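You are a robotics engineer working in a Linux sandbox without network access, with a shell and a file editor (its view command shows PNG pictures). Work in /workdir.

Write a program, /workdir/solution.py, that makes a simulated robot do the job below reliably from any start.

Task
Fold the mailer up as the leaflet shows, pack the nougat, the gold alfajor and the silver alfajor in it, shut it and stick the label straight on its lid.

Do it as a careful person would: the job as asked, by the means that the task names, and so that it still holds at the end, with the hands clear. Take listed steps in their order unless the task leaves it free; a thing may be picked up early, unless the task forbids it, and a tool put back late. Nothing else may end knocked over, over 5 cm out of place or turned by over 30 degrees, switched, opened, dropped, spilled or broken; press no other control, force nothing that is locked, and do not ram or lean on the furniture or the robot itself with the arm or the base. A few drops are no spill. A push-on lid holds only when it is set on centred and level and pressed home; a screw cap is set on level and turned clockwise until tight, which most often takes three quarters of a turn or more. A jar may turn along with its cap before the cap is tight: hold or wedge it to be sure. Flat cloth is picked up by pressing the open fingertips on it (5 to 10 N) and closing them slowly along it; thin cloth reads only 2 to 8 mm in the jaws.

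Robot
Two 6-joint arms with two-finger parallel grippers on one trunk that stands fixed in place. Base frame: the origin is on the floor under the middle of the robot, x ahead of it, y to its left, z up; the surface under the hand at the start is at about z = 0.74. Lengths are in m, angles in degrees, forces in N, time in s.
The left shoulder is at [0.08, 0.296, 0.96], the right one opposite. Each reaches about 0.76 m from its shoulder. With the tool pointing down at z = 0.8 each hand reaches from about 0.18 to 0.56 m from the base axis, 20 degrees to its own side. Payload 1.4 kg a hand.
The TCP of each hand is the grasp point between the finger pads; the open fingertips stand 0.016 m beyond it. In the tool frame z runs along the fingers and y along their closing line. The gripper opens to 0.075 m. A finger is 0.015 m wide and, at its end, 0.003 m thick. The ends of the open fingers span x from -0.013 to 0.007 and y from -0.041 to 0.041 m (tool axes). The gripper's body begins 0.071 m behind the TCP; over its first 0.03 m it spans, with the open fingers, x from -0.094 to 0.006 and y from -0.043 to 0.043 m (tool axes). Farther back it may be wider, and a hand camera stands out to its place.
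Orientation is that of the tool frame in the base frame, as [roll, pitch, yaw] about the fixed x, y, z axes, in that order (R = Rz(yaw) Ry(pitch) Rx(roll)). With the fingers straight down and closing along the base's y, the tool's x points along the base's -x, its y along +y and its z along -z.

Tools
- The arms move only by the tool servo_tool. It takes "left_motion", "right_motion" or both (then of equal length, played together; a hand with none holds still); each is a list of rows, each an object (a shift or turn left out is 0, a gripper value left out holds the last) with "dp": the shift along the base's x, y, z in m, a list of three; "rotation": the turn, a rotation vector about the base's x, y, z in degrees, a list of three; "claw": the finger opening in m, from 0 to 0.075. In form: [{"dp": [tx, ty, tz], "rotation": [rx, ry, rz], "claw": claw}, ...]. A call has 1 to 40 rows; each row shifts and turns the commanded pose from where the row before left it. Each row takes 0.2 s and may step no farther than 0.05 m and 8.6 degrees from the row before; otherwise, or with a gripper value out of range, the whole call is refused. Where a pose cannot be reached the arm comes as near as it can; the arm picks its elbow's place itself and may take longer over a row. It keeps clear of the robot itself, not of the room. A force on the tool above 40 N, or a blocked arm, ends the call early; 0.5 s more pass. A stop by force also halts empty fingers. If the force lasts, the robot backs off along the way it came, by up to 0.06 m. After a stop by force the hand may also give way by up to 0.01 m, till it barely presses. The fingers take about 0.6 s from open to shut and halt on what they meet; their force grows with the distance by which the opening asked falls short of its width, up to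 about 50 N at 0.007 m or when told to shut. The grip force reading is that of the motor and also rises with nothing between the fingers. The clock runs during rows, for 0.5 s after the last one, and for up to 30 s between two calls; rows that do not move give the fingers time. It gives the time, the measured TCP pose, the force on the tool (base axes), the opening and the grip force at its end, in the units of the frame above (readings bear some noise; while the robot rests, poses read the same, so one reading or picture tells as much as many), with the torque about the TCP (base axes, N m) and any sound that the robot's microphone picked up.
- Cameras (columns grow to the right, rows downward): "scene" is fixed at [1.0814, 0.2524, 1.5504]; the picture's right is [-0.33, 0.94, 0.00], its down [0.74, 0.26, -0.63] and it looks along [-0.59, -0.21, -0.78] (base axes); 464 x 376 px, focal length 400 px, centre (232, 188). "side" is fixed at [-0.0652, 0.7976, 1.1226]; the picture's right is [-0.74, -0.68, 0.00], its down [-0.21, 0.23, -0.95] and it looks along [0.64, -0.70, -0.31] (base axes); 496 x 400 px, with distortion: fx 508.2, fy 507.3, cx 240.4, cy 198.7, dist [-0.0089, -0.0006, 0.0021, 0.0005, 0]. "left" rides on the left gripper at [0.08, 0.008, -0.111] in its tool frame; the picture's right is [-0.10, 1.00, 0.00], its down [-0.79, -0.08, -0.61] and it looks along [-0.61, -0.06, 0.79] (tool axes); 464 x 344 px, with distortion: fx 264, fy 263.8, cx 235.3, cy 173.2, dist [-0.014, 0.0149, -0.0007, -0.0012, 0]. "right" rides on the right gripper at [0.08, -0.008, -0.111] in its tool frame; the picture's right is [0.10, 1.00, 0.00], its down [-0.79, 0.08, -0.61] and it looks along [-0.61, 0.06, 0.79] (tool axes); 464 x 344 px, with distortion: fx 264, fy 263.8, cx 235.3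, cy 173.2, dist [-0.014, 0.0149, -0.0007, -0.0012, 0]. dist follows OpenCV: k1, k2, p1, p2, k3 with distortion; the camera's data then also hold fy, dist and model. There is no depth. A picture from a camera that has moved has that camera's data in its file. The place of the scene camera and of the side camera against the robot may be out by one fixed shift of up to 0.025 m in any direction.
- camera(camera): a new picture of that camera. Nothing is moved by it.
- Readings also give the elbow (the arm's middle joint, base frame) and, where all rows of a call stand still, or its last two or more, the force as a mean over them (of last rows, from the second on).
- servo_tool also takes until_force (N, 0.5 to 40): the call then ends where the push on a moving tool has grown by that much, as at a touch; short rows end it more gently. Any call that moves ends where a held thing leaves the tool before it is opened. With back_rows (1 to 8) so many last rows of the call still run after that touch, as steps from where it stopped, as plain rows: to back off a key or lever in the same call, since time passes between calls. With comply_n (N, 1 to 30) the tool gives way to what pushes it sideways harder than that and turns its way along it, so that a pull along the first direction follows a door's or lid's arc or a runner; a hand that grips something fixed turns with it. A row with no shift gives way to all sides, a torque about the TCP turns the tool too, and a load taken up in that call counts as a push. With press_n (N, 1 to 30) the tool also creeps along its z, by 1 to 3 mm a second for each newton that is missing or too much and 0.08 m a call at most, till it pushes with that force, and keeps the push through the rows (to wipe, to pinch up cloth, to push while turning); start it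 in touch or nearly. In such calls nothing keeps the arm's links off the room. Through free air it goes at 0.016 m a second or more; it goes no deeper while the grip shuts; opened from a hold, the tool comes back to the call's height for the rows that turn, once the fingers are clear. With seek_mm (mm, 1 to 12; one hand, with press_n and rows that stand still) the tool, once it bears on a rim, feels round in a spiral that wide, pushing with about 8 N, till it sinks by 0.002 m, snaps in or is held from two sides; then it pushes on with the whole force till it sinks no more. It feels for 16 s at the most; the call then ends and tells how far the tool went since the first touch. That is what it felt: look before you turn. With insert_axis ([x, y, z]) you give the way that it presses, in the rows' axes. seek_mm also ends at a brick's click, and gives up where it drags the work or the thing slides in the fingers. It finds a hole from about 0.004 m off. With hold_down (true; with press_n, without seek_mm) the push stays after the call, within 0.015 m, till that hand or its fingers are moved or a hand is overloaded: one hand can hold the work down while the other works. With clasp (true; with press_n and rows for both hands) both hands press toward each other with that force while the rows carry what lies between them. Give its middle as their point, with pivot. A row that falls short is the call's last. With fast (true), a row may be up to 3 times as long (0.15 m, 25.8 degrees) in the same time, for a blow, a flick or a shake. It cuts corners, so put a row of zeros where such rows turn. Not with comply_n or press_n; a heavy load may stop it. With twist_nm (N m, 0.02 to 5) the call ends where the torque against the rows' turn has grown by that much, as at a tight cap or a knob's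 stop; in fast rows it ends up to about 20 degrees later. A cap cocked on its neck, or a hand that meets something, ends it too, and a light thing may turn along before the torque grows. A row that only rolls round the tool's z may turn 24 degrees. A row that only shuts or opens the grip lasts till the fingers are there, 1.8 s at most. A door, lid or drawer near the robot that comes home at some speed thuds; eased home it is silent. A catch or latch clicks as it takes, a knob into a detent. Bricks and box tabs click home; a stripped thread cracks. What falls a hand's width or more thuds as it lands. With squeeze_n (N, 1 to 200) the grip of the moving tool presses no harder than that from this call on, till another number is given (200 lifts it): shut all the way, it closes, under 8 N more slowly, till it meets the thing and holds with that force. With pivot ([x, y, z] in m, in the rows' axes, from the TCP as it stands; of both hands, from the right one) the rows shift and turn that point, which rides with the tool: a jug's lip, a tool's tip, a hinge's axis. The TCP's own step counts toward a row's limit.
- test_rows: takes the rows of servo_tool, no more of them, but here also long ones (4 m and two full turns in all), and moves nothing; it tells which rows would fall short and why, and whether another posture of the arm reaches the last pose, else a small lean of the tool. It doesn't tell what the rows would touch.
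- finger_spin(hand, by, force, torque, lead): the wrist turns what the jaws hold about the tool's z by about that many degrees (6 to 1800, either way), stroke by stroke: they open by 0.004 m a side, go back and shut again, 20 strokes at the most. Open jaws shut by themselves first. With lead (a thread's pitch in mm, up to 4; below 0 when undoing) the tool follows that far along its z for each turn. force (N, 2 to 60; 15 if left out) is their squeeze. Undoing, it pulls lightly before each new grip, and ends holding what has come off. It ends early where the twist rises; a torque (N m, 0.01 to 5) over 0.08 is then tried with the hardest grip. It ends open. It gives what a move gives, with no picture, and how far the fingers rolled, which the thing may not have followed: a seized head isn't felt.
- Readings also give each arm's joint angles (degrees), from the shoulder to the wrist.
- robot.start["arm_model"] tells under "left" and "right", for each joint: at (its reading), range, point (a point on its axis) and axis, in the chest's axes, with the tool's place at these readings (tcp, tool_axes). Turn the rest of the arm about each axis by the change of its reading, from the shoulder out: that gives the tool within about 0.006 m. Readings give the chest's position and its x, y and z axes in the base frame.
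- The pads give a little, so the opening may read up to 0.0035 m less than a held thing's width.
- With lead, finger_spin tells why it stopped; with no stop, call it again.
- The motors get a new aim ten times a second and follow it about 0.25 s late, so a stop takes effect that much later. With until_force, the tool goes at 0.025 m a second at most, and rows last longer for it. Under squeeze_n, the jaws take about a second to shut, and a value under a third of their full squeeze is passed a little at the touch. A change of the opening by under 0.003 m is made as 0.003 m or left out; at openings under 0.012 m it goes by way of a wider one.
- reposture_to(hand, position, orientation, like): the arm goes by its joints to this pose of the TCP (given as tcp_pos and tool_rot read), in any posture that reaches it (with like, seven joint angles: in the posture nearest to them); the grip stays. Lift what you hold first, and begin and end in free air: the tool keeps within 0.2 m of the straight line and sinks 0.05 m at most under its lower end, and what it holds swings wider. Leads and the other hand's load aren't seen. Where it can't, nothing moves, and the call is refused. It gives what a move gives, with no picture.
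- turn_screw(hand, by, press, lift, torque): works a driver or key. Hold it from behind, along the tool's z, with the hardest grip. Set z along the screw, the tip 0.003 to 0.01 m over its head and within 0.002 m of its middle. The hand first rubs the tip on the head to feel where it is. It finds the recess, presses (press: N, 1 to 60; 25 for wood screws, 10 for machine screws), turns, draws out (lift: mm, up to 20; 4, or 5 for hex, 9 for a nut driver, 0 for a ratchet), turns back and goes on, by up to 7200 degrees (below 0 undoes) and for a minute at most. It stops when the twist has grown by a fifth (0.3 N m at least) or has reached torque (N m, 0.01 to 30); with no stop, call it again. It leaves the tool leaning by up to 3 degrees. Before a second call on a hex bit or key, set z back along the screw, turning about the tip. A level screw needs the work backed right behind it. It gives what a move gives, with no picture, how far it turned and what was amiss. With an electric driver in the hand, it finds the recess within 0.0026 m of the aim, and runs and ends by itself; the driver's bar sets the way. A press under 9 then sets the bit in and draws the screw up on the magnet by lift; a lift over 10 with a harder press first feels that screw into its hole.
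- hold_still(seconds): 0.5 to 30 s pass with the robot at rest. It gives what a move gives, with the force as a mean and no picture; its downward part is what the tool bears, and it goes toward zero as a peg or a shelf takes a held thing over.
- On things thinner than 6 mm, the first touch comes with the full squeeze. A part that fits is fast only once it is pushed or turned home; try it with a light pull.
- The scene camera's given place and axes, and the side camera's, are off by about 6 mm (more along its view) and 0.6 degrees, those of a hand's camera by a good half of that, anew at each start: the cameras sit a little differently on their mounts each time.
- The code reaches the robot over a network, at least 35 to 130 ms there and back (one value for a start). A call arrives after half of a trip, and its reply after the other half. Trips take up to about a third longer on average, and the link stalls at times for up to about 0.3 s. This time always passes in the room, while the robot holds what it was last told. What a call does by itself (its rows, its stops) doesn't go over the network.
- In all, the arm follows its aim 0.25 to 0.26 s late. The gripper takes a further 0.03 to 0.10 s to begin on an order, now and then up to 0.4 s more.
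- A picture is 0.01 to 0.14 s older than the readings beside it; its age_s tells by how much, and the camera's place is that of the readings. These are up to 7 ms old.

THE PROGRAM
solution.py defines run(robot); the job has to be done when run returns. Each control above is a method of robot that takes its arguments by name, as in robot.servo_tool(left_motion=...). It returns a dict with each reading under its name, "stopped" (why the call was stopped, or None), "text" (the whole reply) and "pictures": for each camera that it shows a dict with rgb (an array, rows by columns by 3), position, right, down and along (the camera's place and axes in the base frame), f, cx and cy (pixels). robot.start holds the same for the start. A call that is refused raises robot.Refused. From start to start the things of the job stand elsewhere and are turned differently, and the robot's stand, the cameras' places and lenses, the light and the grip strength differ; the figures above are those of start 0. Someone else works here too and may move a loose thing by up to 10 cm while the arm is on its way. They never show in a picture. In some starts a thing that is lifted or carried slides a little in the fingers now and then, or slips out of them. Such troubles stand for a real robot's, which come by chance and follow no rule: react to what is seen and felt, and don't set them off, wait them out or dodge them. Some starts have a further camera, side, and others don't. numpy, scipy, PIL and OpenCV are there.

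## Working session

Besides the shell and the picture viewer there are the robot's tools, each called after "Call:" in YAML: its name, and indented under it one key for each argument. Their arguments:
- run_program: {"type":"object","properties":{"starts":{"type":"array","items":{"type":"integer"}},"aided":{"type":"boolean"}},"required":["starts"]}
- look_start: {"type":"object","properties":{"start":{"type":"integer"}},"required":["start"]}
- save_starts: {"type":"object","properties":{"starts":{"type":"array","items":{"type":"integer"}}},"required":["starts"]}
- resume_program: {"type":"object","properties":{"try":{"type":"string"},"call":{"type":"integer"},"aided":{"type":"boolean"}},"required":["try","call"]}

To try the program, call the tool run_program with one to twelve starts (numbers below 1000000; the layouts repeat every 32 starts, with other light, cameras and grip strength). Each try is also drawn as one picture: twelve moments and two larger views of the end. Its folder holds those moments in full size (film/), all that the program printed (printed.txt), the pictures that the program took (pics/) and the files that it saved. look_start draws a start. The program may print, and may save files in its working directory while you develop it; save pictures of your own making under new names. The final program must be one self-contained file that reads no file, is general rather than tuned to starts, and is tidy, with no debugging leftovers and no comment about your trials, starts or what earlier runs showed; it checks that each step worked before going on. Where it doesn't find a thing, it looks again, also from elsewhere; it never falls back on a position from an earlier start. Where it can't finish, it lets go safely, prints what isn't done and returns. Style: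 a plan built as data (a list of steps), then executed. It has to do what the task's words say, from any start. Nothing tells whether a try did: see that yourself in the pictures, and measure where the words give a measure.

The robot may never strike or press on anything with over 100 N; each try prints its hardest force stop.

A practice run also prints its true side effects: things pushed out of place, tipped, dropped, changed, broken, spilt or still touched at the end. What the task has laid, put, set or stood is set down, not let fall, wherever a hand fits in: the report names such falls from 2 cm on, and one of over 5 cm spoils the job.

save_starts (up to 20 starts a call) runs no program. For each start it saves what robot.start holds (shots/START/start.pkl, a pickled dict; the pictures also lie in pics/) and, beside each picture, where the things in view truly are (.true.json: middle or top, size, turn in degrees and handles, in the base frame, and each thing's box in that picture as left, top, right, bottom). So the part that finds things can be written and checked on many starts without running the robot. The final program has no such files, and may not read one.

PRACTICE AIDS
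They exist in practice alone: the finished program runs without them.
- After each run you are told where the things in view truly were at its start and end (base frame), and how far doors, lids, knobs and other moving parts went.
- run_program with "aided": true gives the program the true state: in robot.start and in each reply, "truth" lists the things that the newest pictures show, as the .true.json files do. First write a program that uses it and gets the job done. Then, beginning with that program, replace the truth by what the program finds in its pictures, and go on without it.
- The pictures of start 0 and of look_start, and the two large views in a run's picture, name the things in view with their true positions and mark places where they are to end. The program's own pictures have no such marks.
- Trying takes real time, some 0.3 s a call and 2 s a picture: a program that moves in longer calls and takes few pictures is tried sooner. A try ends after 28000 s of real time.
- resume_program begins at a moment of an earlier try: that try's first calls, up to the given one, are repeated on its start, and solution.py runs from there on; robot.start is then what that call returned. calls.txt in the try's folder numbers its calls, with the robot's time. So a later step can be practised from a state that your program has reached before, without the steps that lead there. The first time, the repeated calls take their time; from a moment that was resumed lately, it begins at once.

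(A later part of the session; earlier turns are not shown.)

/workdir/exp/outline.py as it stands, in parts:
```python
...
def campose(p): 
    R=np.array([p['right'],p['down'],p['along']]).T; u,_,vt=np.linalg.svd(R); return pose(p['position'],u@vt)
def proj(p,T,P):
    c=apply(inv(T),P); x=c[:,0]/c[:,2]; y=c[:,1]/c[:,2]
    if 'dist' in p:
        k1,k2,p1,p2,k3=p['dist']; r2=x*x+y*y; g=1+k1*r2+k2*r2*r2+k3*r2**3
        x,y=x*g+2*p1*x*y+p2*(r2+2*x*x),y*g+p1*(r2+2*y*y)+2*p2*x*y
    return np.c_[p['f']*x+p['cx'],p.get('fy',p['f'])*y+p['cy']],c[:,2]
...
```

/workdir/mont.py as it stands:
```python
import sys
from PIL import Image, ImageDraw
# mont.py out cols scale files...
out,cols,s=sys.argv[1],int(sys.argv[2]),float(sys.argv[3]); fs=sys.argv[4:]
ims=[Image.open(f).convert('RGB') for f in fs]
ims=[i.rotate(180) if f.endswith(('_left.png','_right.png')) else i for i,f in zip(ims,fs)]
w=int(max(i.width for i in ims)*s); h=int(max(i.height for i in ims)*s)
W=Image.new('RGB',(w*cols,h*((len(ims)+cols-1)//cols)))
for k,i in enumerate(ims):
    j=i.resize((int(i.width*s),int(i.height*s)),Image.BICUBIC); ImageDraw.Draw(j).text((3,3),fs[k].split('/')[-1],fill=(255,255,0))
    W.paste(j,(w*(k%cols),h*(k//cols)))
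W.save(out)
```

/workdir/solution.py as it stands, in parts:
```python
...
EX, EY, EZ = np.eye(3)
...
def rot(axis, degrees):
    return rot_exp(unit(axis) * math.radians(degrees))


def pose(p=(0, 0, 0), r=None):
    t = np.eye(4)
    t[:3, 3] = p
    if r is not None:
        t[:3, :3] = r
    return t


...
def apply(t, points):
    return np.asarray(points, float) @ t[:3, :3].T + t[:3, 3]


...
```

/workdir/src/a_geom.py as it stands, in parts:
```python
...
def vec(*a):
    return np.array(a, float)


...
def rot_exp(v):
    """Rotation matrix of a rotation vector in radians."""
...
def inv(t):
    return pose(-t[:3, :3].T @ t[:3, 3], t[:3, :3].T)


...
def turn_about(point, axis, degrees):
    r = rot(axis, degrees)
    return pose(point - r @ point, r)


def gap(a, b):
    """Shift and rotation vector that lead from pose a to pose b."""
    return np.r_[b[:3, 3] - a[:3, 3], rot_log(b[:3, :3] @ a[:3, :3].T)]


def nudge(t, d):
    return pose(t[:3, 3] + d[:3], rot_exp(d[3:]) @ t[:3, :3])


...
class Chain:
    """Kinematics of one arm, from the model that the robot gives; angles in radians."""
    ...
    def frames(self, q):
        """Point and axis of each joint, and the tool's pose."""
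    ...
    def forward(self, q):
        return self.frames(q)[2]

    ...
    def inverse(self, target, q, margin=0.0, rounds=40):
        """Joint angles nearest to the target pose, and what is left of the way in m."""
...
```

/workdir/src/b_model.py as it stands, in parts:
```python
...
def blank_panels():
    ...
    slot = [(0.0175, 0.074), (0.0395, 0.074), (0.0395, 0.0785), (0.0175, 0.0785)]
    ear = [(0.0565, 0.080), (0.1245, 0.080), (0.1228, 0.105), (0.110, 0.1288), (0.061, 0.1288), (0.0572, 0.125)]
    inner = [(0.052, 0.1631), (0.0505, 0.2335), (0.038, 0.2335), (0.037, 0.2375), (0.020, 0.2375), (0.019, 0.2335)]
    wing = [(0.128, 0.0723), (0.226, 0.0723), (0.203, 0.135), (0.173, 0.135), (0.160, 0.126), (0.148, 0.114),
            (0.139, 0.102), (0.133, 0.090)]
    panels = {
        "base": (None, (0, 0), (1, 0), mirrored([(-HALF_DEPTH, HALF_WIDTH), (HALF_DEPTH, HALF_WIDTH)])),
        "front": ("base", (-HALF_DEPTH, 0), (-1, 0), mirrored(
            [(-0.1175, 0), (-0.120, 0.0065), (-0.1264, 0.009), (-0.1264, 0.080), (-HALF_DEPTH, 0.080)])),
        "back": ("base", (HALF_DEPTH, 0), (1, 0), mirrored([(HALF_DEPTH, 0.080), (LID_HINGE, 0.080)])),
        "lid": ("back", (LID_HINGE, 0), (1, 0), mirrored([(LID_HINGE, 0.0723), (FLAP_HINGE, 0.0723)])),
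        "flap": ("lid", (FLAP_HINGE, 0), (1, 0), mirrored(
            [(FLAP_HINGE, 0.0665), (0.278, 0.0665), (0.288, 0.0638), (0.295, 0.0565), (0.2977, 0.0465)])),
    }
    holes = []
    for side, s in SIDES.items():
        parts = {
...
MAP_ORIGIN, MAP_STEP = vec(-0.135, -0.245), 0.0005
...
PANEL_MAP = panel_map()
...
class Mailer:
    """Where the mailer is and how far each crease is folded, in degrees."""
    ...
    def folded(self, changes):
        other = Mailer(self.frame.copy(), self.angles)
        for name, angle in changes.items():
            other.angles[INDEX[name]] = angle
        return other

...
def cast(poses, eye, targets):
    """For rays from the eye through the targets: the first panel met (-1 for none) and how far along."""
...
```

View /workdir/v/g.png

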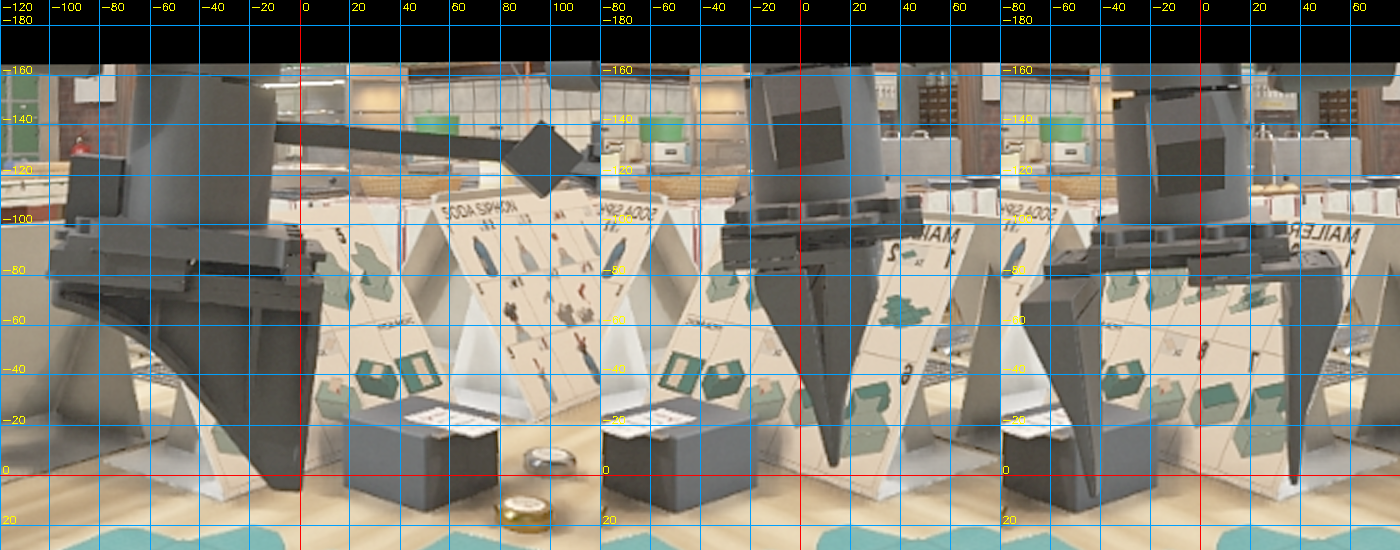

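```bash
cd /workdir
cat > exp/col.py <<'E'
exec(open('/workdir/exp/outline.py').read().split("half=")[0]); exec(open('/workdir/src/b_model.py').read())
import json,glob
def truth(s):
    T={}
    for f in glob.glob(f'shots/{s}/pics/*.true.json'):
        for t in json.load(open(f))['things']: T.setdefault(t['name'],t)
    return T
for s in range(0,32):
    d=pickle.load(open(f'shots/{s}/start.pkl','rb')); m=truth(s)['mailer']; M=pose([*m['centre'][:2],0.743],rot(EZ,m['yaw']+90))
    line=''
    for cam in ('scene','side','left'):
        p=d['pictures'][cam]; g=np.random.rand(3000,2)*[.4,.44]+[-.12,-.22]
        cell=((g-MAP_ORIGIN)/MAP_STEP).astype(int); ins=PANEL_MAP[cell[:,1],cell[:,0]]>=0
        uv,z=proj(p,campose(p),apply(M,np.c_[g,0*g[:,0]])); ok=(uv>0).all(1)&(uv<np.array(p['rgb'].shape[1::-1])-1).all(1)&(z>0)
        px=p['rgb'][uv[ok,1].astype(int),uv[ok,0].astype(int)].astype(float); ins=ins[ok]
        l=np.log((px[:,1]+8)/(px[:,0]+8))
        if ins.sum()>100 and (~ins).sum()>100:
            a=px[ins][l[ins]>np.percentile(l[ins],50)]; b=px[~ins][l[~ins]<np.percentile(l[~ins],50)]
            a=np.median(a,0);b=np.median(b,0)
            line+=' | %3d %3d %3d %.2f / %3d %3d %3d %5.2f'%(*a,np.log((a[1]+8)/(a[0]+8)),*b,np.log((b[1]+8)/(b[0]+8)))
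    if s%2==0 or s in(1,): print(s,line)
E
python3 exp/col.py
```

```text
0  |  68 121 113 0.53 / 168 137  95 -0.19 |  76 135 127 0.53 / 178 151 113 -0.16 |  86 149 140 0.51 / 186 153 112 -0.19
1  |  62 104  94 0.47 / 146 114  81 -0.23 |  67 118 112 0.52 / 146 120  87 -0.18 |  54  99  93 0.55 / 132 111  81 -0.16
2  |  59 109 109 0.56 / 154 128  93 -0.17 |  71 122 121 0.50 / 188 155 118 -0.18 |  73 134 139 0.56 / 185 158 123 -0.15
4  |  85 155 151 0.56 / 196 170 129 -0.14 |  88 154 150 0.52 / 201 170 128 -0.16 |  84 157 156 0.58 / 196 176 139 -0.10
6  |  68 128 128 0.58 / 160 139 105 -0.13 |  90 162 166 0.55 / 213 198 175 -0.07 |  78 148 144 0.60 / 184 169 135 -0.08
8  |  61 110 106 0.54 / 161 134  96 -0.17 |  76 137 130 0.55 / 195 175 141 -0.10 |  79 141 135 0.54 / 190 162 116 -0.15
10  |  59 106 100 0.53 / 149 121  83 -0.20 |  59 101  97 0.49 / 161 135 103 -0.17 |  66 124 116 0.58 /  46  43  37 -0.06
12  |  71 126 121 0.53 / 161 131  92 -0.20 |  81 145 139 0.54 / 188 175 146 -0.07 |  84 153 148 0.56 / 184 160 123 -0.13
14  |  48 119 132 0.82 / 108 117 107  0.07 |  67 116 103 0.50 / 154 130  92 -0.16 |  69 120 110 0.51 / 126  99  71 -0.23
16  |  79 137 132 0.51 / 200 167 125 -0.17 | 100 172 165 0.51 / 233 200 151 -0.15 |  94 167 164 0.54 / 202 178 139 -0.12
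18  |  63 117 118 0.57 / 156 132 100 -0.16 |  73 124 117 0.49 / 170 144 115 -0.16 |  66 122 121 0.56 / 152 130 101 -0.15
20  |  65 109 101 0.47 / 172 137  98 -0.22 |  71 129 125 0.55 / 185 165 126 -0.11 |  92 159 151 0.51 / 228 199 152 -0.13
22  |  65 112 106 0.50 / 147 120  87 -0.19 |  78 143 139 0.56 / 182 168 140 -0.08 |  93 171 168 0.57 / 222 199 151 -0.11
24  |  63 116 112 0.56 / 165 141 106 -0.15 |  77 139 135 0.55 / 196 184 162 -0.06 |  65 118 115 0.55 / 156 132 100 -0.16
26  |  55 101 104 0.55 / 162 132  95 -0.19 |  74 132 132 0.53 / 218 191 152 -0.13 |  70 129 132 0.56 / 197 166 122 -0.16
28  |  63 116 111 0.56 / 163 135  95 -0.18 |  60 110 107 0.55 / 169 149 120 -0.12 |  72 127 119 0.52 / 178 148 107 -0.18
30  |  66 119 112 0.54 / 174 146 107 -0.17 |  74 125 116 0.48 / 173 143 102 -0.18 |  90 155 146 0.51 / 177 149 113 -0.16
```

```bash
cd /workdir; cat > src/c_vision.py <<'E'


# ---------------------------------------------------------------- pictures

def box_corners(xs, ys, zs):
    return [(x, y, z) for x in xs for y in ys for z in zs]


def gripper_pieces(opening):
    """Convex pieces of a gripper in its tool frame; the last two are the camera and its boom."""
    sections = [(0.016, -0.008, 0.004, 0.003), (-0.008, -0.026, 0.005, 0.006), (-0.045, -0.056, 0.006, 0.016),
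                (-0.066, -0.098, 0.007, 0.023), (-0.080, -0.098, 0.007, 0.023)]
    pieces = []
    for s in (1, -1):
        rings = [box_corners((back, front), (s * opening / 2, s * (opening / 2 + thick)), (z,))
                 for z, back, front, thick in sections]
        pieces += [a + b for a, b in zip(rings, rings[1:])]
    pieces.append(box_corners((-0.096, 0.007), (-0.043, 0.043), (-0.071, -0.098)))
    pieces.append(box_corners((-0.096, -0.014), (-0.030, 0.030), (-0.098, -0.200)))
    pieces.append(box_corners((-0.014, 0.085), (-0.013, 0.013), (-0.118, -0.138)))
    pieces.append(box_corners((0.078, 0.112), (-0.022, 0.022), (-0.102, -0.136)))
    return [np.array(p) for p in pieces]


def sample(image, xy):
    """Bilinear samples of an image at an array (rows, columns, 2) of pixel places."""
    return cv2.remap(image, xy.astype(np.float32), None, cv2.INTER_LINEAR, borderMode=cv2.BORDER_REPLICATE)


class View:
    """A picture with the camera's pose, how uncertain that pose is, and what the robot hides in it."""

    def __init__(self, picture):
        self.rgb = picture["rgb"].astype(np.float32)
        self.height, self.width = self.rgb.shape[:2]
        self.focal = vec(picture["f"], picture.get("fy", picture["f"]))
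        self.centre = vec(picture["cx"], picture["cy"])
        self.dist = np.array(picture.get("dist", np.zeros(5)), float)
        u, _, vt = np.linalg.svd(np.array([picture["right"], picture["down"], picture["along"]]).T)
        self.given = pose(picture["position"], u @ vt)
        self.expect(self.given, np.diag([0.015] * 3 + [0.012] * 3) ** 2)
        smooth = cv2.GaussianBlur(self.rgb, (0, 0), 0.7)
        self.green = np.log((smooth[..., 1] + 8) / (smooth[..., 0] + 8))
        self.card_green = 0.53
        self.hidden = np.zeros((self.height, self.width), np.uint8)

    def expect(self, camera, covariance):
        self.prior, self.pose, self.covariance = camera, camera.copy(), covariance

    @property
    def teal(self):
        """About 1 on the card, 0 on grey things and below 0 on wood."""
        return 1 + (self.green - np.float32(self.card_green)) / np.float32(0.5)

    def project(self, points):
        """Pixel places and depths."""
        local = (np.atleast_2d(points) - self.pose[:3, 3]) @ self.pose[:3, :3]
        depth = local[:, 2]
        x, y = np.clip(local[:, :2] / np.maximum(depth, 1e-3)[:, None], -3, 3).T
        k1, k2, p1, p2, k3 = self.dist
        r2 = np.minimum(x * x + y * y, 2.0)
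        radial = 1 + r2 * (k1 + r2 * (k2 + r2 * k3))
        bent = np.c_[x * radial + 2 * p1 * x * y + p2 * (r2 + 2 * x * x), y * radial + p1 * (r2 + 2 * y * y) + 2 * p2 * x * y]
        return bent * self.focal + self.centre, depth

    def rays(self, pixels):
        """Directions in the base frame, of depth 1."""
        matrix = np.array([[self.focal[0], 0, self.centre[0]], [0, self.focal[1], self.centre[1]], [0, 0, 1]])
        flat = cv2.undistortPoints(np.asarray(pixels, float).reshape(-1, 1, 2), matrix, self.dist).reshape(-1, 2)
        return np.c_[flat, np.ones(len(flat))] @ self.pose[:3, :3].T

    def on_level(self, pixels, z):
        rays = self.rays(pixels)
        return self.pose[:3, 3] + rays * ((z - self.pose[2, 3]) / rays[:, 2])[:, None]

    def within(self, pixels, border=0):
        return (pixels >= border).all(-1) & (pixels <= vec(self.width, self.height) - 1 - border).all(-1)

    def hide(self, corners, margin):
        """Marks what a convex body covers."""
        pixels, depth = self.project(corners)
        if depth.max() < 0.02:
            return
        near = depth > 0.01
        hull = cv2.convexHull(np.round(pixels[near]).astype(np.int32))
        cv2.fillConvexPoly(self.hidden, hull, 1)
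        cv2.polylines(self.hidden, [hull], True, 1, int(np.clip(2 * margin * self.focal[0] / depth[near].mean(), 1, 80)))

    def steepness(self, points, normals):
        """How fast a pixel moves along its normal when the point moves."""
        local = (points - self.pose[:3, 3]) @ self.pose[:3, :3]
        n = normals * self.focal
        inner = np.c_[n, -(n * local[:, :2]).sum(1) / local[:, 2]] / local[:, 2:]
        return inner @ self.pose[:3, :3].T


def outline_in(view, poses):
    """The part of the mailer's silhouette that the view should show: panel, point, pixel and its outward normal."""
    turned = poses[EDGE_OWNER, :3, :3]
    points = np.einsum("nij,nj->ni", turned, EDGE_POINT) + poses[EDGE_OWNER, :3, 3]
    outward, face = np.einsum("nij,nj->ni", turned, EDGE_NORMAL), turned[:, :, 2]
    eye = view.pose[:3, 3]
    sight = points - eye
    across = np.cross(np.cross(face, outward), sight)
    across *= (np.sign((across * outward).sum(1)) / (np.linalg.norm(across, axis=1) + 1e-12))[:, None]
    points = points + face * (np.sign((across * face).sum(1)) * CARD / 2)[:, None]
    pixels, depth = view.project(points)
    keep = view.within(pixels, 4) & (depth > 0.03)
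    owner, points, pixels, depth, across, outward, face = (
        a[keep] for a in (EDGE_OWNER, points, pixels, depth, across, outward, face))
    pixel_size = (depth / view.focal[0])[:, None]
    along = view.project(points + np.cross(face, outward) * 1e-3)[0] - pixels
    normals = np.c_[-along[:, 1], along[:, 0]]
    length = np.linalg.norm(along, axis=1)
    normals /= (length + 1e-9)[:, None]
    normals *= np.sign(((view.project(points + across * 1e-3)[0] - pixels) * normals).sum(1))[:, None]
    weight = np.minimum(length * pixel_size[:, 0] / 1e-3, 1) * np.minimum(0.004 / pixel_size[:, 0] / 3, 1)
    count = len(points)
    met = cast(poses, eye, np.vstack([points + across * pixel_size * k for k in (0.7, 3.0)]))[0]
    free = (met[:count] < 0) & (met[count:] < 0) & (weight > 0.05)
    return tuple(a[free] for a in (owner, points, pixels, normals, weight))


def find_rims(view, pixels, normals, reach):
    """How far along each normal the card really ends, and where such an end was found."""
    steps = np.arange(-reach - 3, reach + 3.01, 0.5)
    places = pixels[:, None] + steps[None, :, None] * normals[:, None]
    teal = sample(view.teal, places)
    unseen = (sample(view.hidden, places) > 0) | ~view.within(places)
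    n = len(steps) - 12
    part = lambda a, k: a[:, 6 + k:6 + k + n]
    ends = (part(teal, 0) > 0.3) & (part(teal, 1) <= 0.3) & (part(teal, 5) < 0.25)
    ends &= np.maximum(part(teal, -3), part(teal, -6)) > 0.55
    ends &= ~(part(unseen, -4) | part(unseen, 0) | part(unseen, 5))
    distance = np.where(ends, np.abs(steps[6:6 + n]), np.inf)
    rows, best = np.arange(len(pixels)), distance.argmin(1)
    found = np.isfinite(distance[rows, best])
    window = best[:, None] + np.arange(13)
    colours = sample(view.rgb, places[rows[:, None], window])
    inside, outside = colours[:, 1], colours[:, 12]
    change = outside - inside
    share = ((colours - inside[:, None]) * change[:, None]).sum(2) / ((change * change).sum(1)[:, None] + 1)
    last = 11 - np.argmax(share[:, 11::-1] < 0.5, axis=1)
    a, b = share[rows, last], share[rows, last + 1]
    offset = steps[best + last] + 0.5 * np.clip((0.5 - a) / (b - a + 1e-6), 0, 1)
    seen = ~unseen[:, len(steps) // 2 - 4:len(steps) // 2 + 6].any(1)
    return offset, found, seen


class Fit:
    """Moves a guess of the mailer and the cameras' poses until the outlines agree with the pictures."""

    def __init__(self, views, guess, shift=0.0, turn=0.0, slack=None):
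        self.views, self.guess = views, guess
        self.mailer = guess.folded({})
        spread = np.zeros(len(NAMES))
        for name, degrees in (slack or {}).items():
            spread[INDEX[name]] = math.radians(degrees)
        self.spread = np.maximum(np.r_[shift, shift, math.radians(turn), spread[1:]], 1e-6)
        self.size = len(self.spread)
        self.covariance, self.agreement, self.support = None, [], np.zeros(len(NAMES))

    def drift(self):
        """How far the estimate has moved from the guess."""
        moved = gap(self.guess.frame, self.mailer.frame)
        return np.concatenate([moved[[0, 1, 5]], np.radians(self.mailer.angles - self.guess.angles)[1:]]
                              + [gap(v.prior, v.pose) for v in self.views])

    def step(self, reach):
        poses = self.mailer.poses()
        total = self.size + 6 * len(self.views)
        prior = np.zeros((total, total))
        prior[:self.size, :self.size] = np.diag(self.spread ** -2)
        pivots = np.einsum("nij,nj->ni", poses[:, :3, :3], CREASE_POINT) + poses[:, :3, 3]
        axes = np.einsum("nij,nj->ni", poses[:, :3, :3], CREASE_AXIS)
        blocks, misses, weights = [np.zeros((0, total))], [np.zeros(0)], [np.zeros(0)]
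        self.agreement, self.support = [], np.zeros(len(NAMES))
        for k, view in enumerate(self.views):
            own = slice(self.size + 6 * k, self.size + 6 * k + 6)
            prior[own, own] = np.linalg.inv(view.covariance)
            owner, points, pixels, normals, weight = outline_in(view, poses)
            if not len(points):
                self.agreement.append((0, 0))
                continue
            offset, found, seen = find_rims(view, pixels, normals, reach)
            close = found & (np.abs(offset) < 1.5)
            self.agreement.append((int(close.sum()), int((seen | close).sum())))
            np.add.at(self.support, owner[close], 1)
            owner, points, normals = owner[found], points[found], normals[found]
            g = view.steepness(points, normals)
            rows = np.zeros((len(g), total))
            rows[:, :2] = g[:, :2]
            rows[:, 2] = np.cross(points - self.mailer.frame[:3, 3], g)[:, 2]
            lever = np.cross(axes[None], points[:, None] - pivots[None])
            rows[:, 3:self.size] = ((lever * g[:, None]).sum(2) * CARRIED[owner])[:, 1:]
            rows[:, own] = -np.c_[g, np.cross(points - view.pose[:3, 3], g)]
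            blocks.append(rows)
            misses.append(offset[found])
            weights.append(weight[found])
        rows, miss, weight = np.vstack(blocks), np.concatenate(misses), np.concatenate(weights)
        scale, drift, change = max(0.7, reach / 4), self.drift(), np.zeros(total)
        for _ in range(3):
            robust = weight / (1 + ((miss - rows @ change) / scale) ** 2) / (2 * scale) ** 2
            normal = rows.T @ (rows * robust[:, None]) + prior
            change = np.linalg.solve(normal, rows.T @ (robust * miss) - prior @ drift)
        self.covariance = np.linalg.inv(normal)
        self.mailer.frame = nudge(self.mailer.frame, vec(change[0], change[1], 0, 0, 0, change[2]))
        self.mailer.angles[1:] += np.degrees(change[3:self.size])
        for k, view in enumerate(self.views):
            view.pose = nudge(view.pose, change[self.size + 6 * k:self.size + 6 * k + 6])

    def run(self, reach=24):
        for r in (40, 40, 32, 24, 24, 16, 16, 12, 8, 8, 5, 5, 3, 3, 3):
            if r <= reach:
                self.step(r)
        return self

    def doubt(self, name):
        """Standard deviation of a crease's angle, in degrees."""
        return math.degrees(math.sqrt(self.covariance[2 + INDEX[name], 2 + INDEX[name]]))
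E
cat > dev.py <<'E'
import pickle,json,glob,os,sys,time
for f in sorted(glob.glob('/workdir/src/*.py')): exec(compile(open(f).read(),f,'exec'))
np.set_printoptions(precision=4,suppress=True,linewidth=200)
def truth_of(s):
    T={}
    for f in glob.glob(f'/workdir/shots/{s}/pics/*.true.json'):
        for t in json.load(open(f))['things']: T.setdefault(t['name'],t)
    return T
def start_of(s): return pickle.load(open(f'/workdir/shots/{s}/start.pkl','rb'))
def true_frame(m): return pose([*m['centre'][:2],0.7415],rot(EZ,m['yaw']+90))
def overlay(view,mailer,scale=2,flip=False):
    img=cv2.resize(view.rgb.astype('u1'),None,fx=scale,fy=scale,interpolation=cv2.INTER_CUBIC)
    hid=cv2.resize(view.hidden,None,fx=scale,fy=scale); cs,_=cv2.findContours(hid,cv2.RETR_LIST,cv2.CHAIN_APPROX_NONE); cv2.drawContours(img,cs,-1,(90,90,255),1)
    if mailer is not None:
        poses=mailer.poses(); P=np.einsum("nij,nj->ni",poses[EDGE_OWNER,:3,:3],EDGE_POINT)+poses[EDGE_OWNER,:3,3]
        f,r=cast(poses,view.pose[:3,3],P); uv,z=view.project(P); vis=(r>1-0.005/np.maximum(z,.01))&(z>0.02)
        for u in uv[vis]: cv2.circle(img,tuple(np.round((u+.5)*scale-.5).astype(int)),0,(255,255,0),-1)
        o,pts,px,n,w=outline_in(view,poses)
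        if len(px):
            off,found,seen=find_rims(view,px,n,3)
            for u,f in zip(px,found&(abs(off)<1.5)): cv2.circle(img,tuple(np.round((u+.5)*scale-.5).astype(int)),1,(0,255,0) if f else (255,0,0),-1)
    return np.ascontiguousarray(img[::-1,::-1]) if flip else img
def tile(imgs,path,cols=2,labels=None):
    h=max(i.shape[0] for i in imgs); w=max(i.shape[1] for i in imgs); W=np.zeros((h*((len(imgs)+cols-1)//cols),w*cols,3),'u1')
    for k,i in enumerate(imgs):
        W[h*(k//cols):h*(k//cols)+i.shape[0],w*(k%cols):w*(k%cols)+i.shape[1]]=i
        if labels: cv2.putText(W,str(labels[k]),(w*(k%cols)+3,h*(k//cols)+14),0,0.5,(255,255,0))
    cv2.imwrite(path,W[...,::-1])
E
cat > exp/cal1.py <<'E'
exec(open('/workdir/dev.py').read())
start,LOG=pickle.load(open('runs/005_start1/L.pkl','rb'))
M=Mailer(true_frame([t for t in start['truth'] if t['name']=='mailer'][0]))
def meas(r,h): return pose(r[h+'_tcp_pos'],Rotation.from_euler('xyz',r[h+'_tool_rot'],degrees=True).as_matrix())
imgs=[];D=[]
for h,cmd,c in LOG:
    mount=inv(meas(start,h))@View(start['pictures'][h]).given
    ch=Chain(start['arm_model'][h],np.array(start['chest position']))
    v=View(c['pictures'][h]); T=v.given@inv(mount)
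    q,e=ch.inverse(T,ch.at)
    for pc in gripper_pieces(0.075)[:-3]: v.hide(apply(T,pc),0.003)
    v.expect(v.given,np.diag([0.02]*3+[0.08]*3)**2)
    t=time.time(); f=Fit([v],M).run(40); t=time.time()-t
    Tt=v.pose@inv(mount); g=gap(T,Tt); q2,_=ch.inverse(Tt,q)
    sd=np.sqrt(np.diag(f.covariance))[-6:]
    print(h[0],f.agreement[0],(g[:3]*1000).round(1),np.degrees(g[3:]).round(1),'q',np.degrees(q).round(0),'dq',np.degrees(q2-q).round(1),'sd %.1f %.2f'%(sd[:3].max()*1000,np.degrees(sd[3:].max())))
    imgs.append(overlay(v,f.mailer,2,True))
print(t)
tile(imgs[0::11],'v/cal.png')
E
python3 exp/cal1.py
```

```text
l (201, 206) [ 0.2  9.7 -1.6] [-0.9  1.4  1.8] q [ 17.  34.  87.  49.  51. -59.] dq [-1.7 -0.   0.8  0.  -1.3  0.4] sd 3.7 0.46
l (94, 117) [-2.8  3.5 -2.4] [ 0.3 -0.5  2.5] q [40. 53. 66. 64. 95. 62.] dq [-0.  -1.4  3.1 -1.7  0.5  2.5] sd 1.0 0.21
l (131, 141) [-1.5 10.1 -3.4] [-0.8  2.3  0. ] q [31. 51. 73. 38. 70.  6.] dq [-1.6  0.5  0.2  1.2 -2.2 -1. ] sd 2.9 0.47
l (279, 293) [-3.7  3.9 -1.5] [-1.2  0.9  1.5] q [23. 33. 75. 67. 84. -5.] dq [-1.  -0.9  1.9 -0.7 -1.4  0.7] sd 1.0 0.18
l (289, 301) [-3.1  4.4 -1.2] [-1.   1.5  1.2] q [ 12.   7. 113.  46.  60. -23.] dq [-1.3  0.   0.5  0.5 -1.2  0.3] sd 1.2 0.16
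l (180, 202) [-3.6 -0.7  5. ] [-1.2  1.1  1. ] q [  5.  30. 120.  15.  58.  63.] dq [-0.2 -0.9  0.8  0.4 -1.   1.3] sd 0.6 0.15
l (185, 188) [2.3 3.3 4.4] [-0.7  0.2  2. ] q [ 5. 62. 44. 77. 49. 41.] dq [-0.7 -1.6  2.4 -1.8 -0.8  1.7] sd 1.9 0.36
l (232, 240) [-3.6  3.6 -0.3] [-1.4  1.4  1.4] q [ 15.  16. 113.  30.  75.  26.] dq [-1.1 -0.3  0.7  0.3 -1.5  0.8] sd 1.3 0.17
l (155, 165) [-3.5  8.6 -4.5] [-0.5  1.5  0.5] q [ 41.  24. 121.   0.  84.  31.] dq [-1.2 -0.3  1.7 -0.6 -1.5  0.2] sd 0.8 0.17
l (125, 140) [-3.   1.   1.2] [-0.6  1.3  0.8] q [ 25.  21. 134.   4.  64. 108.] dq [-0.2 -0.4  0.6  0.2 -0.8  1. ] sd 1.4 0.34
l (185, 205) [-0.4 11.5 -4.9] [-0.6  0.7  2.3] q [ 49.  54.  54.  74. 102. -30.] dq [-1.4 -1.9  4.4 -2.3 -1.   0.9] sd 1.7 0.27
l (249, 263) [-1.5  6.4 -1.5] [-0.5  0.3  1.6] q [37. 63. 35. 87. 92.  1.] dq [-0.9 -2.7  5.5 -2.9 -0.6  0.7] sd 1.0 0.18
l (164, 173) [-2.  13.6 -6. ] [-0.2  1.5  1.3] q [51. 39. 83. 45. 92. -2.] dq [-1.5 -1.3  3.5 -1.4 -1.3  0.2] sd 2.4 0.36
l (163, 177) [-1.3  9.2 -5. ] [-1.8  0.6  1.4] q [ 47.  66.  32.  70. 102.  -6.] dq [-1.1 -5.5 11.6 -6.8 -1.5  0.6] sd 1.8 0.42
l (127, 133) [-0.7  3.8 -4.4] [-0.2  0.6  0.5] q [  46.  -11.  143.    8.   76. -116.] dq [-0.6 -0.1  1.  -0.8 -0.5  0.3] sd 5.3 1.06
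l (136, 149) [ 2.8  9.1 -9.4] [-0.7  0.2 -0.4] q [ 70.   6. 141. -16. 129. -66.] dq [-1.4 -0.1  3.4 -4.6 -1.7 -1.1] sd 6.0 0.96
l (188, 195) [ 1.1  8.1 -3.4] [-1.1  0.4  1.5] q [ 46.  49.  57.  67. 111. -32.] dq [-1.2 -1.4  3.  -1.9 -1.   0.5] sd 1.7 0.26
l (173, 183) [ 3.5 13.8 -4.5] [-0.2  1.7  0.8] q [ 62.  24.  80.  59. 101. -32.] dq [-2.  -1.6  2.9 -0.8 -1.9 -0.7] sd 3.9 0.60
l (169, 173) [-0.6  9.9 -5.8] [-0.9  1.1  1. ] q [ 53.  32.  98.  26. 116. -31.] dq [-1.2 -0.9  2.4 -1.4 -1.4  0.4] sd 2.1 0.34
l (138, 148) [ 7.2 11.2 -5.6] [-0.9  2.   0.1] q [ 56.  19. 111.   8. 109. -85.] dq [-2.5 -0.6  1.1 -0.2 -3.3 -0.4] sd 5.2 0.80
l (213, 227) [ 1.6 10.2 -5.5] [-0.8  0.2  1.9] q [ 63.  48.  53.  87. 118. -25.] dq [-1.2 -2.3  5.  -2.9 -0.6  0.8] sd 2.1 0.34
l (177, 187) [ 2.2  5.5 -4. ] [-0.7  1.4  0. ] q [  47.    7.  146.  -26.   94. -117.] dq [-1.6  0.   0.4  0.1 -2.1  0.2] sd 1.8 0.32
r (115, 126) [ 4.1 -4.5  1.8] [-2.3  3.4 -4.4] q [18. 65. 53. 60. 53. 87.] dq [-0.3 -0.1 -1.   2.1  1.3  5. ] sd 1.7 0.41
r (233, 254) [ 2.9 -6.1 -0.7] [ 0.4  2.7 -4.6] q [ 45.  22. 104.  29.  86. 109.] dq [-0.8 -0.2  0.1  1.4 -0.3  4.4] sd 1.2 0.21
r (252, 286) [-0.2 -6.1  0.9] [ 0.1  1.4 -5.6] q [43. 58. 41. 74. 85. 17.] dq [-1.1 -1.5  2.7 -0.6 -0.5  4.6] sd 0.9 0.16
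r (214, 223) [-1.3 -1.8  1.6] [-0.2  2.3 -5. ] q [30. 34. 88. 40. 80. 64.] dq [-0.1 -0.3 -0.1  1.7  0.6  5. ] sd 1.0 0.19
r (174, 180) [ 3.3 -1.1  3.3] [-1.   2.  -5.1] q [21. 54. 55. 63. 72. 77.] dq [-0.1  0.2 -1.3  1.7  0.9  5.2] sd 2.2 0.43
r (195, 213) [ 1.2 -3.9 -0.4] [ 0.3  1.4 -5.4] q [40. 37. 93. 36. 94. 76.] dq [-0.6 -0.   0.1  1.2 -0.   5. ] sd 1.0 0.17
r (307, 353) [ 0.1 -1.9  0.5] [-0.9  1.  -5.4] q [34. 33. 78. 68. 76. 41.] dq [-0.5 -0.9  1.4 -0.4  0.2  5. ] sd 1.3 0.19
r (180, 216) [ 2.1 -5.2 -0.5] [-0.2  0.3 -5.3] q [51. 52. 68. 58. 98. 69.] dq [-0.7 -0.5  1.   0.4  0.   4.6] sd 0.7 0.14
r (191, 206) [ 3.5 -2.6  0.3] [-1.3  0.8 -5.2] q [38. 33. 86. 57. 85. 80.] dq [-0.4  0.2 -0.6  1.4  0.8  4.8] sd 1.2 0.18
r (172, 181) [ 0.5 -4.   0.8] [ 0.7  3.1 -4.5] q [ 32.  31. 111.   5.  79.  80.] dq [-0.4 -0.4  0.   1.7  0.4  4.7] sd 1.2 0.19
r (164, 193) [ 4.6 -0.8  2.7] [-1.2  1.4 -5.1] q [31. 36. 84. 55. 77. 81.] dq [-0.2  0.3 -1.3  1.8  0.7  5. ] sd 1.6 0.27
r (236, 272) [-2.8 -7.3 -2.3] [ 0.9  1.3 -5.1] q [54. 40. 83. 41. 99. 14.] dq [-0.8 -0.9  2.  -0.3 -0.3  4.6] sd 0.7 0.13
r (225, 242) [ 1.8 -3.2  1.1] [ 0.1  3.7 -4.4] q [ 24.  22. 111.  20.  66.  88.] dq [-0.4 -0.1 -0.5  2.   0.3  4.7] sd 1.3 0.22
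r (249, 266) [ 1.6 -3.5  0.3] [ 0.8  1.3 -5.4] q [52. 31. 82. 49. 98. 67.] dq [-0.6 -0.5  0.6  0.7  0.   5.1] sd 1.2 0.15
r (164, 186) [ -2.  -10.6   0.2] [ 0.5  2.3 -4.4] q [54. 44. 83. 28. 95. 15.] dq [-1.1 -1.2  1.8  0.7 -0.5  4. ] sd 1.5 0.23
r (201, 227) [-3.8 -4.9 -3.6] [ 1.5  2.  -4.4] q [47. 42. 83. 30. 98. -0.] dq [-0.7 -0.4  1.2  0.1 -0.7  4.5] sd 0.8 0.13
r (252, 259) [-2.8 -4.3  0.7] [-0.4  2.8 -4.9] q [34. 25. 96. 42. 69. -5.] dq [-0.8 -0.2  0.4  0.8  0.   4.6] sd 1.0 0.15
r (268, 283) [ 3.6 -3.1  2.2] [-1.1  3.5 -4.4] q [21. 43. 67. 62. 57. 81.] dq [-0.5  0.2 -0.9  1.8  0.3  4.7] sd 1.7 0.27
r (245, 267) [-4.5 -6.2 -2.8] [ 1.   1.4 -5.1] q [ 53.  28. 110.  24. 104.   1.] dq [-0.7 -0.4  0.9  0.6 -0.3  4.8] sd 0.8 0.13
r (108, 121) [ 0.3 -3.9  1. ] [ 0.1  3.4 -4.1] q [30. 48. 84. 21. 67. 55.] dq [-0.6 -0.1  0.1  1.3 -0.   4.2] sd 1.3 0.27
r (147, 164) [ 1.4 -4.3 -2.7] [ 1.1 -0.4 -4.4] q [ 37.  51.  68.  43. 104.  60.] dq [-0.4 -0.7  2.1 -1.3  0.5  4.1] sd 1.1 0.22
r (181, 201) [-4.4 -6.1 -1.2] [ 0.2  3.8 -4.2] q [ 36.  39.  93.  20.  70. -10.] dq [-0.9 -0.1  0.3  1.2 -0.6  4.3] sd 0.9 0.15
0.23521137237548828
```

View /workdir/v/cal.png

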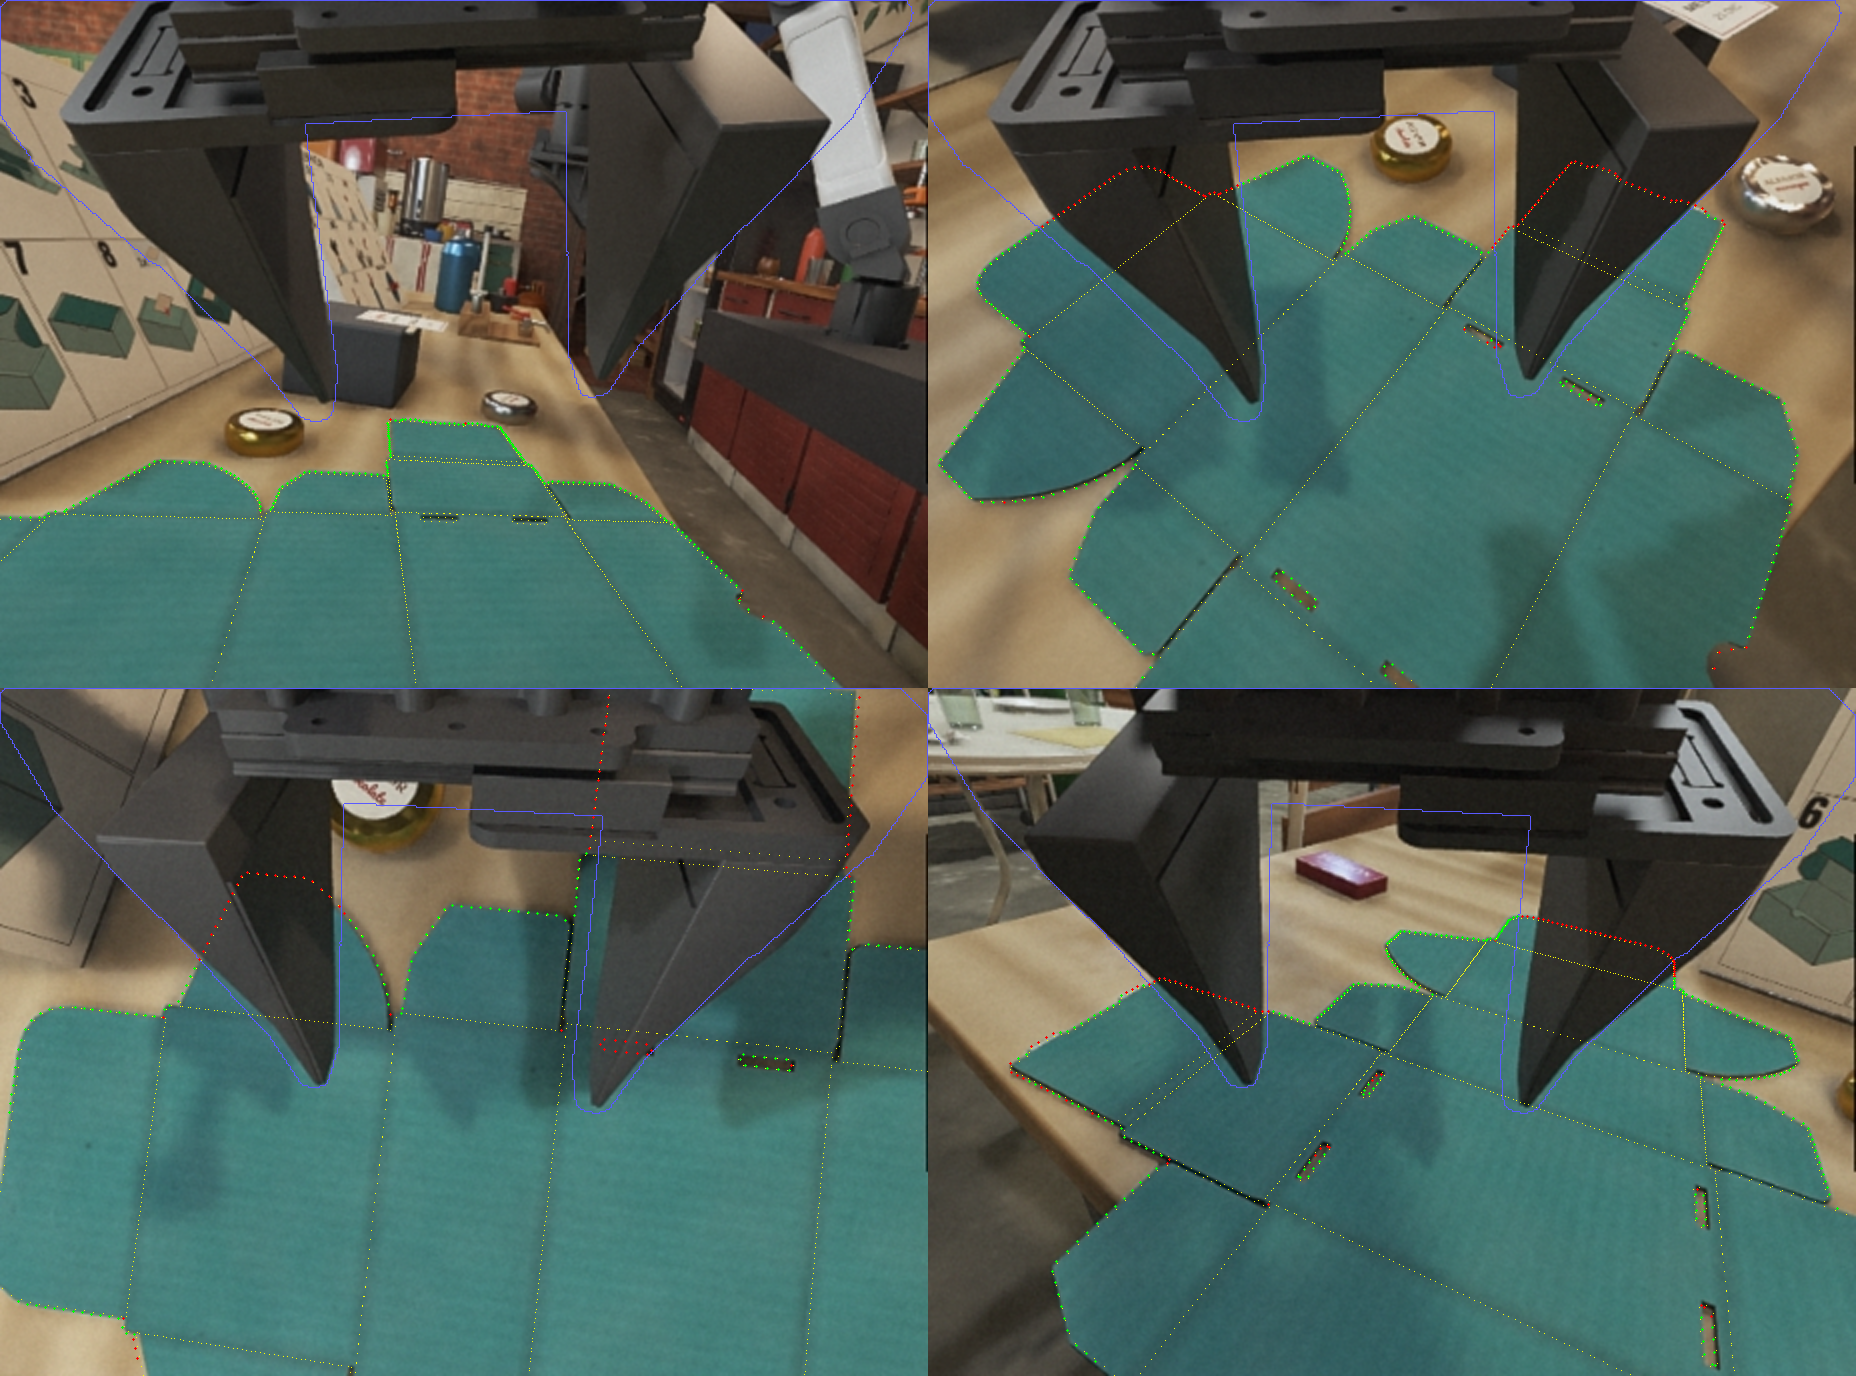

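```bash
cd /workdir; sed -i 's/\[(-0.1175, 0), (-0.120, 0.0065), (-0.1264, 0.009),/[(-0.1155, 0), (-0.1185, 0.0078), (-0.1264, 0.011),/' src/b_model.py
cat > exp/cal2.py <<'E'
exec(open('/workdir/dev.py').read())
from scipy.optimize import least_squares
start,LOG=pickle.load(open('runs/005_start1/L.pkl','rb'))
M=Mailer(true_frame([t for t in start['truth'] if t['name']=='mailer'][0]))
def meas(r,h): return pose(r[h+'_tcp_pos'],Rotation.from_euler('xyz',r[h+'_tool_rot'],degrees=True).as_matrix())
def grav(ch,q):
    P,A,T=ch.frames(q)
    masses=[(1.47,(P[1]+P[2])/2,1),(0.98,(P[2]+P[3])/2,2),(0.47,P[4],3),(0.4,P[5],4),(0.7,apply(T,[-0.04,0,-0.1]),5)]
    return np.array([sum(np.cross(c-P[j],[0,0,-9.81*m])@A[j] for m,c,k in masses if k>=j) for j in range(6)])
for hand in ('left','right'):
    D=[]
    mount=inv(meas(start,hand))@View(start['pictures'][hand]).given
    ch=Chain(start['arm_model'][hand],np.array(start['chest position']))
    for h,cmd,c in LOG:
        if h!=hand: continue
        v=View(c['pictures'][h]); T=v.given@inv(mount); q,e=ch.inverse(T,ch.at); qc,_=ch.inverse(cmd,q)
        for pc in gripper_pieces(0.075)[:-3]: v.hide(apply(T,pc),0.004)
        v.expect(v.given,np.diag([0.02]*3+[0.08]*3)**2); f=Fit([v],M).run(40)
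        C=f.covariance[-6:,-6:]
        D.append((q,v.pose,np.linalg.cholesky(np.linalg.inv(C+np.diag([3e-4]*3+[1e-3]*3)**2)).T,grav(ch,q),np.sign(qc-q)*(np.abs(qc-q).max()<0.1)))
    for name,use in [('off+mount',0),('+flex',1),('+flex+signg',2),('+flex+dir',3)]:
        def pred(x,d):
            q,P,W,g,s=d; dq=x[:6].copy()
            if use>=1: dq+=x[15:21]*g
            if use==2: dq+=x[21:27]*np.tanh(g/0.05)
            if use==3: dq+=x[21:27]*s
            return ch.forward(q+dq)@mount@pose(x[6:9],rot_exp(x[9:12]))
        def res(x,raw=False):
            G=turn_about(M.frame[:3,3],EZ,np.degrees(x[14])); G[:2,3]+=x[12:14]
            if raw: return np.array([gap(pred(x,d)@inv(mount),G@d[1]@inv(mount)) for d in D])
            return np.concatenate([d[2]@gap(pred(x,d),G@d[1]) for d in D]+[x[:6]/0.05,x[6:9]/0.004,x[9:12]/0.007,x[12:14]/0.0004,x[14:15]/0.005,x[15:21]/0.02,x[21:]/0.01])
        r=least_squares(res,np.zeros(27),x_scale=0.01); x=r.x; e=res(x,True)
        print(hand,name,'chi %.2f'%np.sqrt(np.mean(r.fun**2)),'tcp rms',(e.std(0)[:3]*1000).round(1),np.degrees(e.std(0)[3:]).round(2))
        print('   off',np.degrees(x[:6]).round(2),'mount',(x[6:9]*1000).round(1),np.degrees(x[9:12]).round(2),'flex',np.degrees(x[15:21]).round(2),np.degrees(x[21:]).round(2))
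E
python3 exp/cal2.py
```

```text
left off+mount chi 2.58 tcp rms [1.5 1.9 1.5] [0.34 0.58 0.42]
   off [-1.28 -0.35  1.29 -0.47 -1.5   1.23] mount [-0.2 -3.9 -3. ] [-0.18  0.21  0.13] flex [0. 0. 0. 0. 0. 0.] [0. 0. 0. 0. 0. 0.]
left +flex chi 2.48 tcp rms [1.5 1.8 1.5] [0.34 0.56 0.41]
   off [-1.24 -0.35  0.51 -0.4  -1.51  1.19] mount [ 0.2 -4.4 -2.3] [-0.15  0.23  0.14] flex [ 0.    0.01  0.08  0.43 -0.11  1.18] [0. 0. 0. 0. 0. 0.]
left +flex+signg chi 2.45 tcp rms [1.6 1.8 1.5] [0.33 0.59 0.4 ]
   off [-1.25 -0.19  0.45 -0.38 -1.52  1.19] mount [ 0.1 -4.5 -2.8] [-0.22  0.24  0.15] flex [0.   0.   0.08 0.35 0.33 0.07] [-0.   -0.01  0.02  0.01 -0.15  0.53]
left +flex+dir chi 2.16 tcp rms [1.7 1.6 1.5] [0.37 0.49 0.37]
   off [-1.18 -0.47  0.5  -0.33 -1.46  1.16] mount [ 0.4 -4.8 -1.9] [-0.17  0.2   0.11] flex [-0.    0.01  0.07  0.5  -0.15  1.08] [-0.19 -0.1  -0.09 -0.17 -0.1  -0.15]
right off+mount chi 2.05 tcp rms [0.9 1.5 1. ] [0.31 0.37 0.24]
   off [-0.94 -0.    0.69  0.5  -0.33  4.92] mount [ 0.7 -0.8 -3.5] [-0.47 -0.04  0.08] flex [0. 0. 0. 0. 0. 0.] [0. 0. 0. 0. 0. 0.]
right +flex chi 1.90 tcp rms [0.9 1.4 1. ] [0.28 0.3  0.24]
   off [-0.94 -0.37  1.52  0.58 -0.35  4.93] mount [ 0.7 -2.7 -1.2] [-0.47 -0.07  0.05] flex [ 0.    0.02 -0.23  0.79  0.61  1.07] [0. 0. 0. 0. 0. 0.]
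right +flex+signg chi 1.88 tcp rms [0.9 1.4 1. ] [0.29 0.29 0.23]
   off [-0.93 -0.23  1.4   0.58 -0.32  5.  ] mount [ 0.7 -2.6 -1.5] [-0.5  -0.05  0.07] flex [-0.    0.01 -0.23  0.76  0.55  0.17] [-0.   -0.01  0.06  0.03 -0.02  0.76]
right +flex+dir chi 1.46 tcp rms [0.7 1.  1. ] [0.26 0.25 0.24]
   off [-0.95 -1.02  0.34  0.91 -0.2   4.95] mount [ 0.7 -3.1 -0.1] [-0.41 -0.02  0.09] flex [ 0.    0.07 -0.03  0.62 -0.04  0.49] [-0.09 -0.09 -0.02 -0.2  -0.15 -0.13]
```

```bash
cd /workdir; cat > exp/finger.py <<'E'
exec(open('/workdir/dev.py').read())
from scipy.optimize import least_squares
def meas(r,h): return pose(r[h+'_tcp_pos'],Rotation.from_euler('xyz',r[h+'_tool_rot'],degrees=True).as_matrix())
start,LOG=pickle.load(open('runs/005_start1/L.pkl','rb'))
tiles=[]
for hand in ('left','right'):
    mount=inv(meas(start,hand))@View(start['pictures'][hand]).given
    G=0
    for h,cmd,c in LOG:
        if h==hand:
            v=View(c['pictures'][h]); L=np.log(v.rgb+8); gx=cv2.Sobel(L,cv2.CV_32F,1,0); gy=cv2.Sobel(L,cv2.CV_32F,0,1); G=G+np.sqrt((gx**2+gy**2).sum(2))
    v.pose=mount; G=(np.clip(G/np.percentile(G,99.5),0,1)*255).astype('u1'); S=4
    img=cv2.cvtColor(cv2.resize(G,None,fx=S,fy=S,interpolation=cv2.INTER_CUBIC),cv2.COLOR_GRAY2RGB)
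    for pc in gripper_pieces(0.075)[:8]:
        for u in v.project(pc)[0]: cv2.circle(img,tuple(np.round((u+.5)*S-.5).astype(int)),3,(255,0,0),-1)
    tiles.append(img[120*S:260*S,60*S:410*S])
tile(tiles,'v/a.png',1)
E
python3 exp/finger.py
```

```text
(no output)
```

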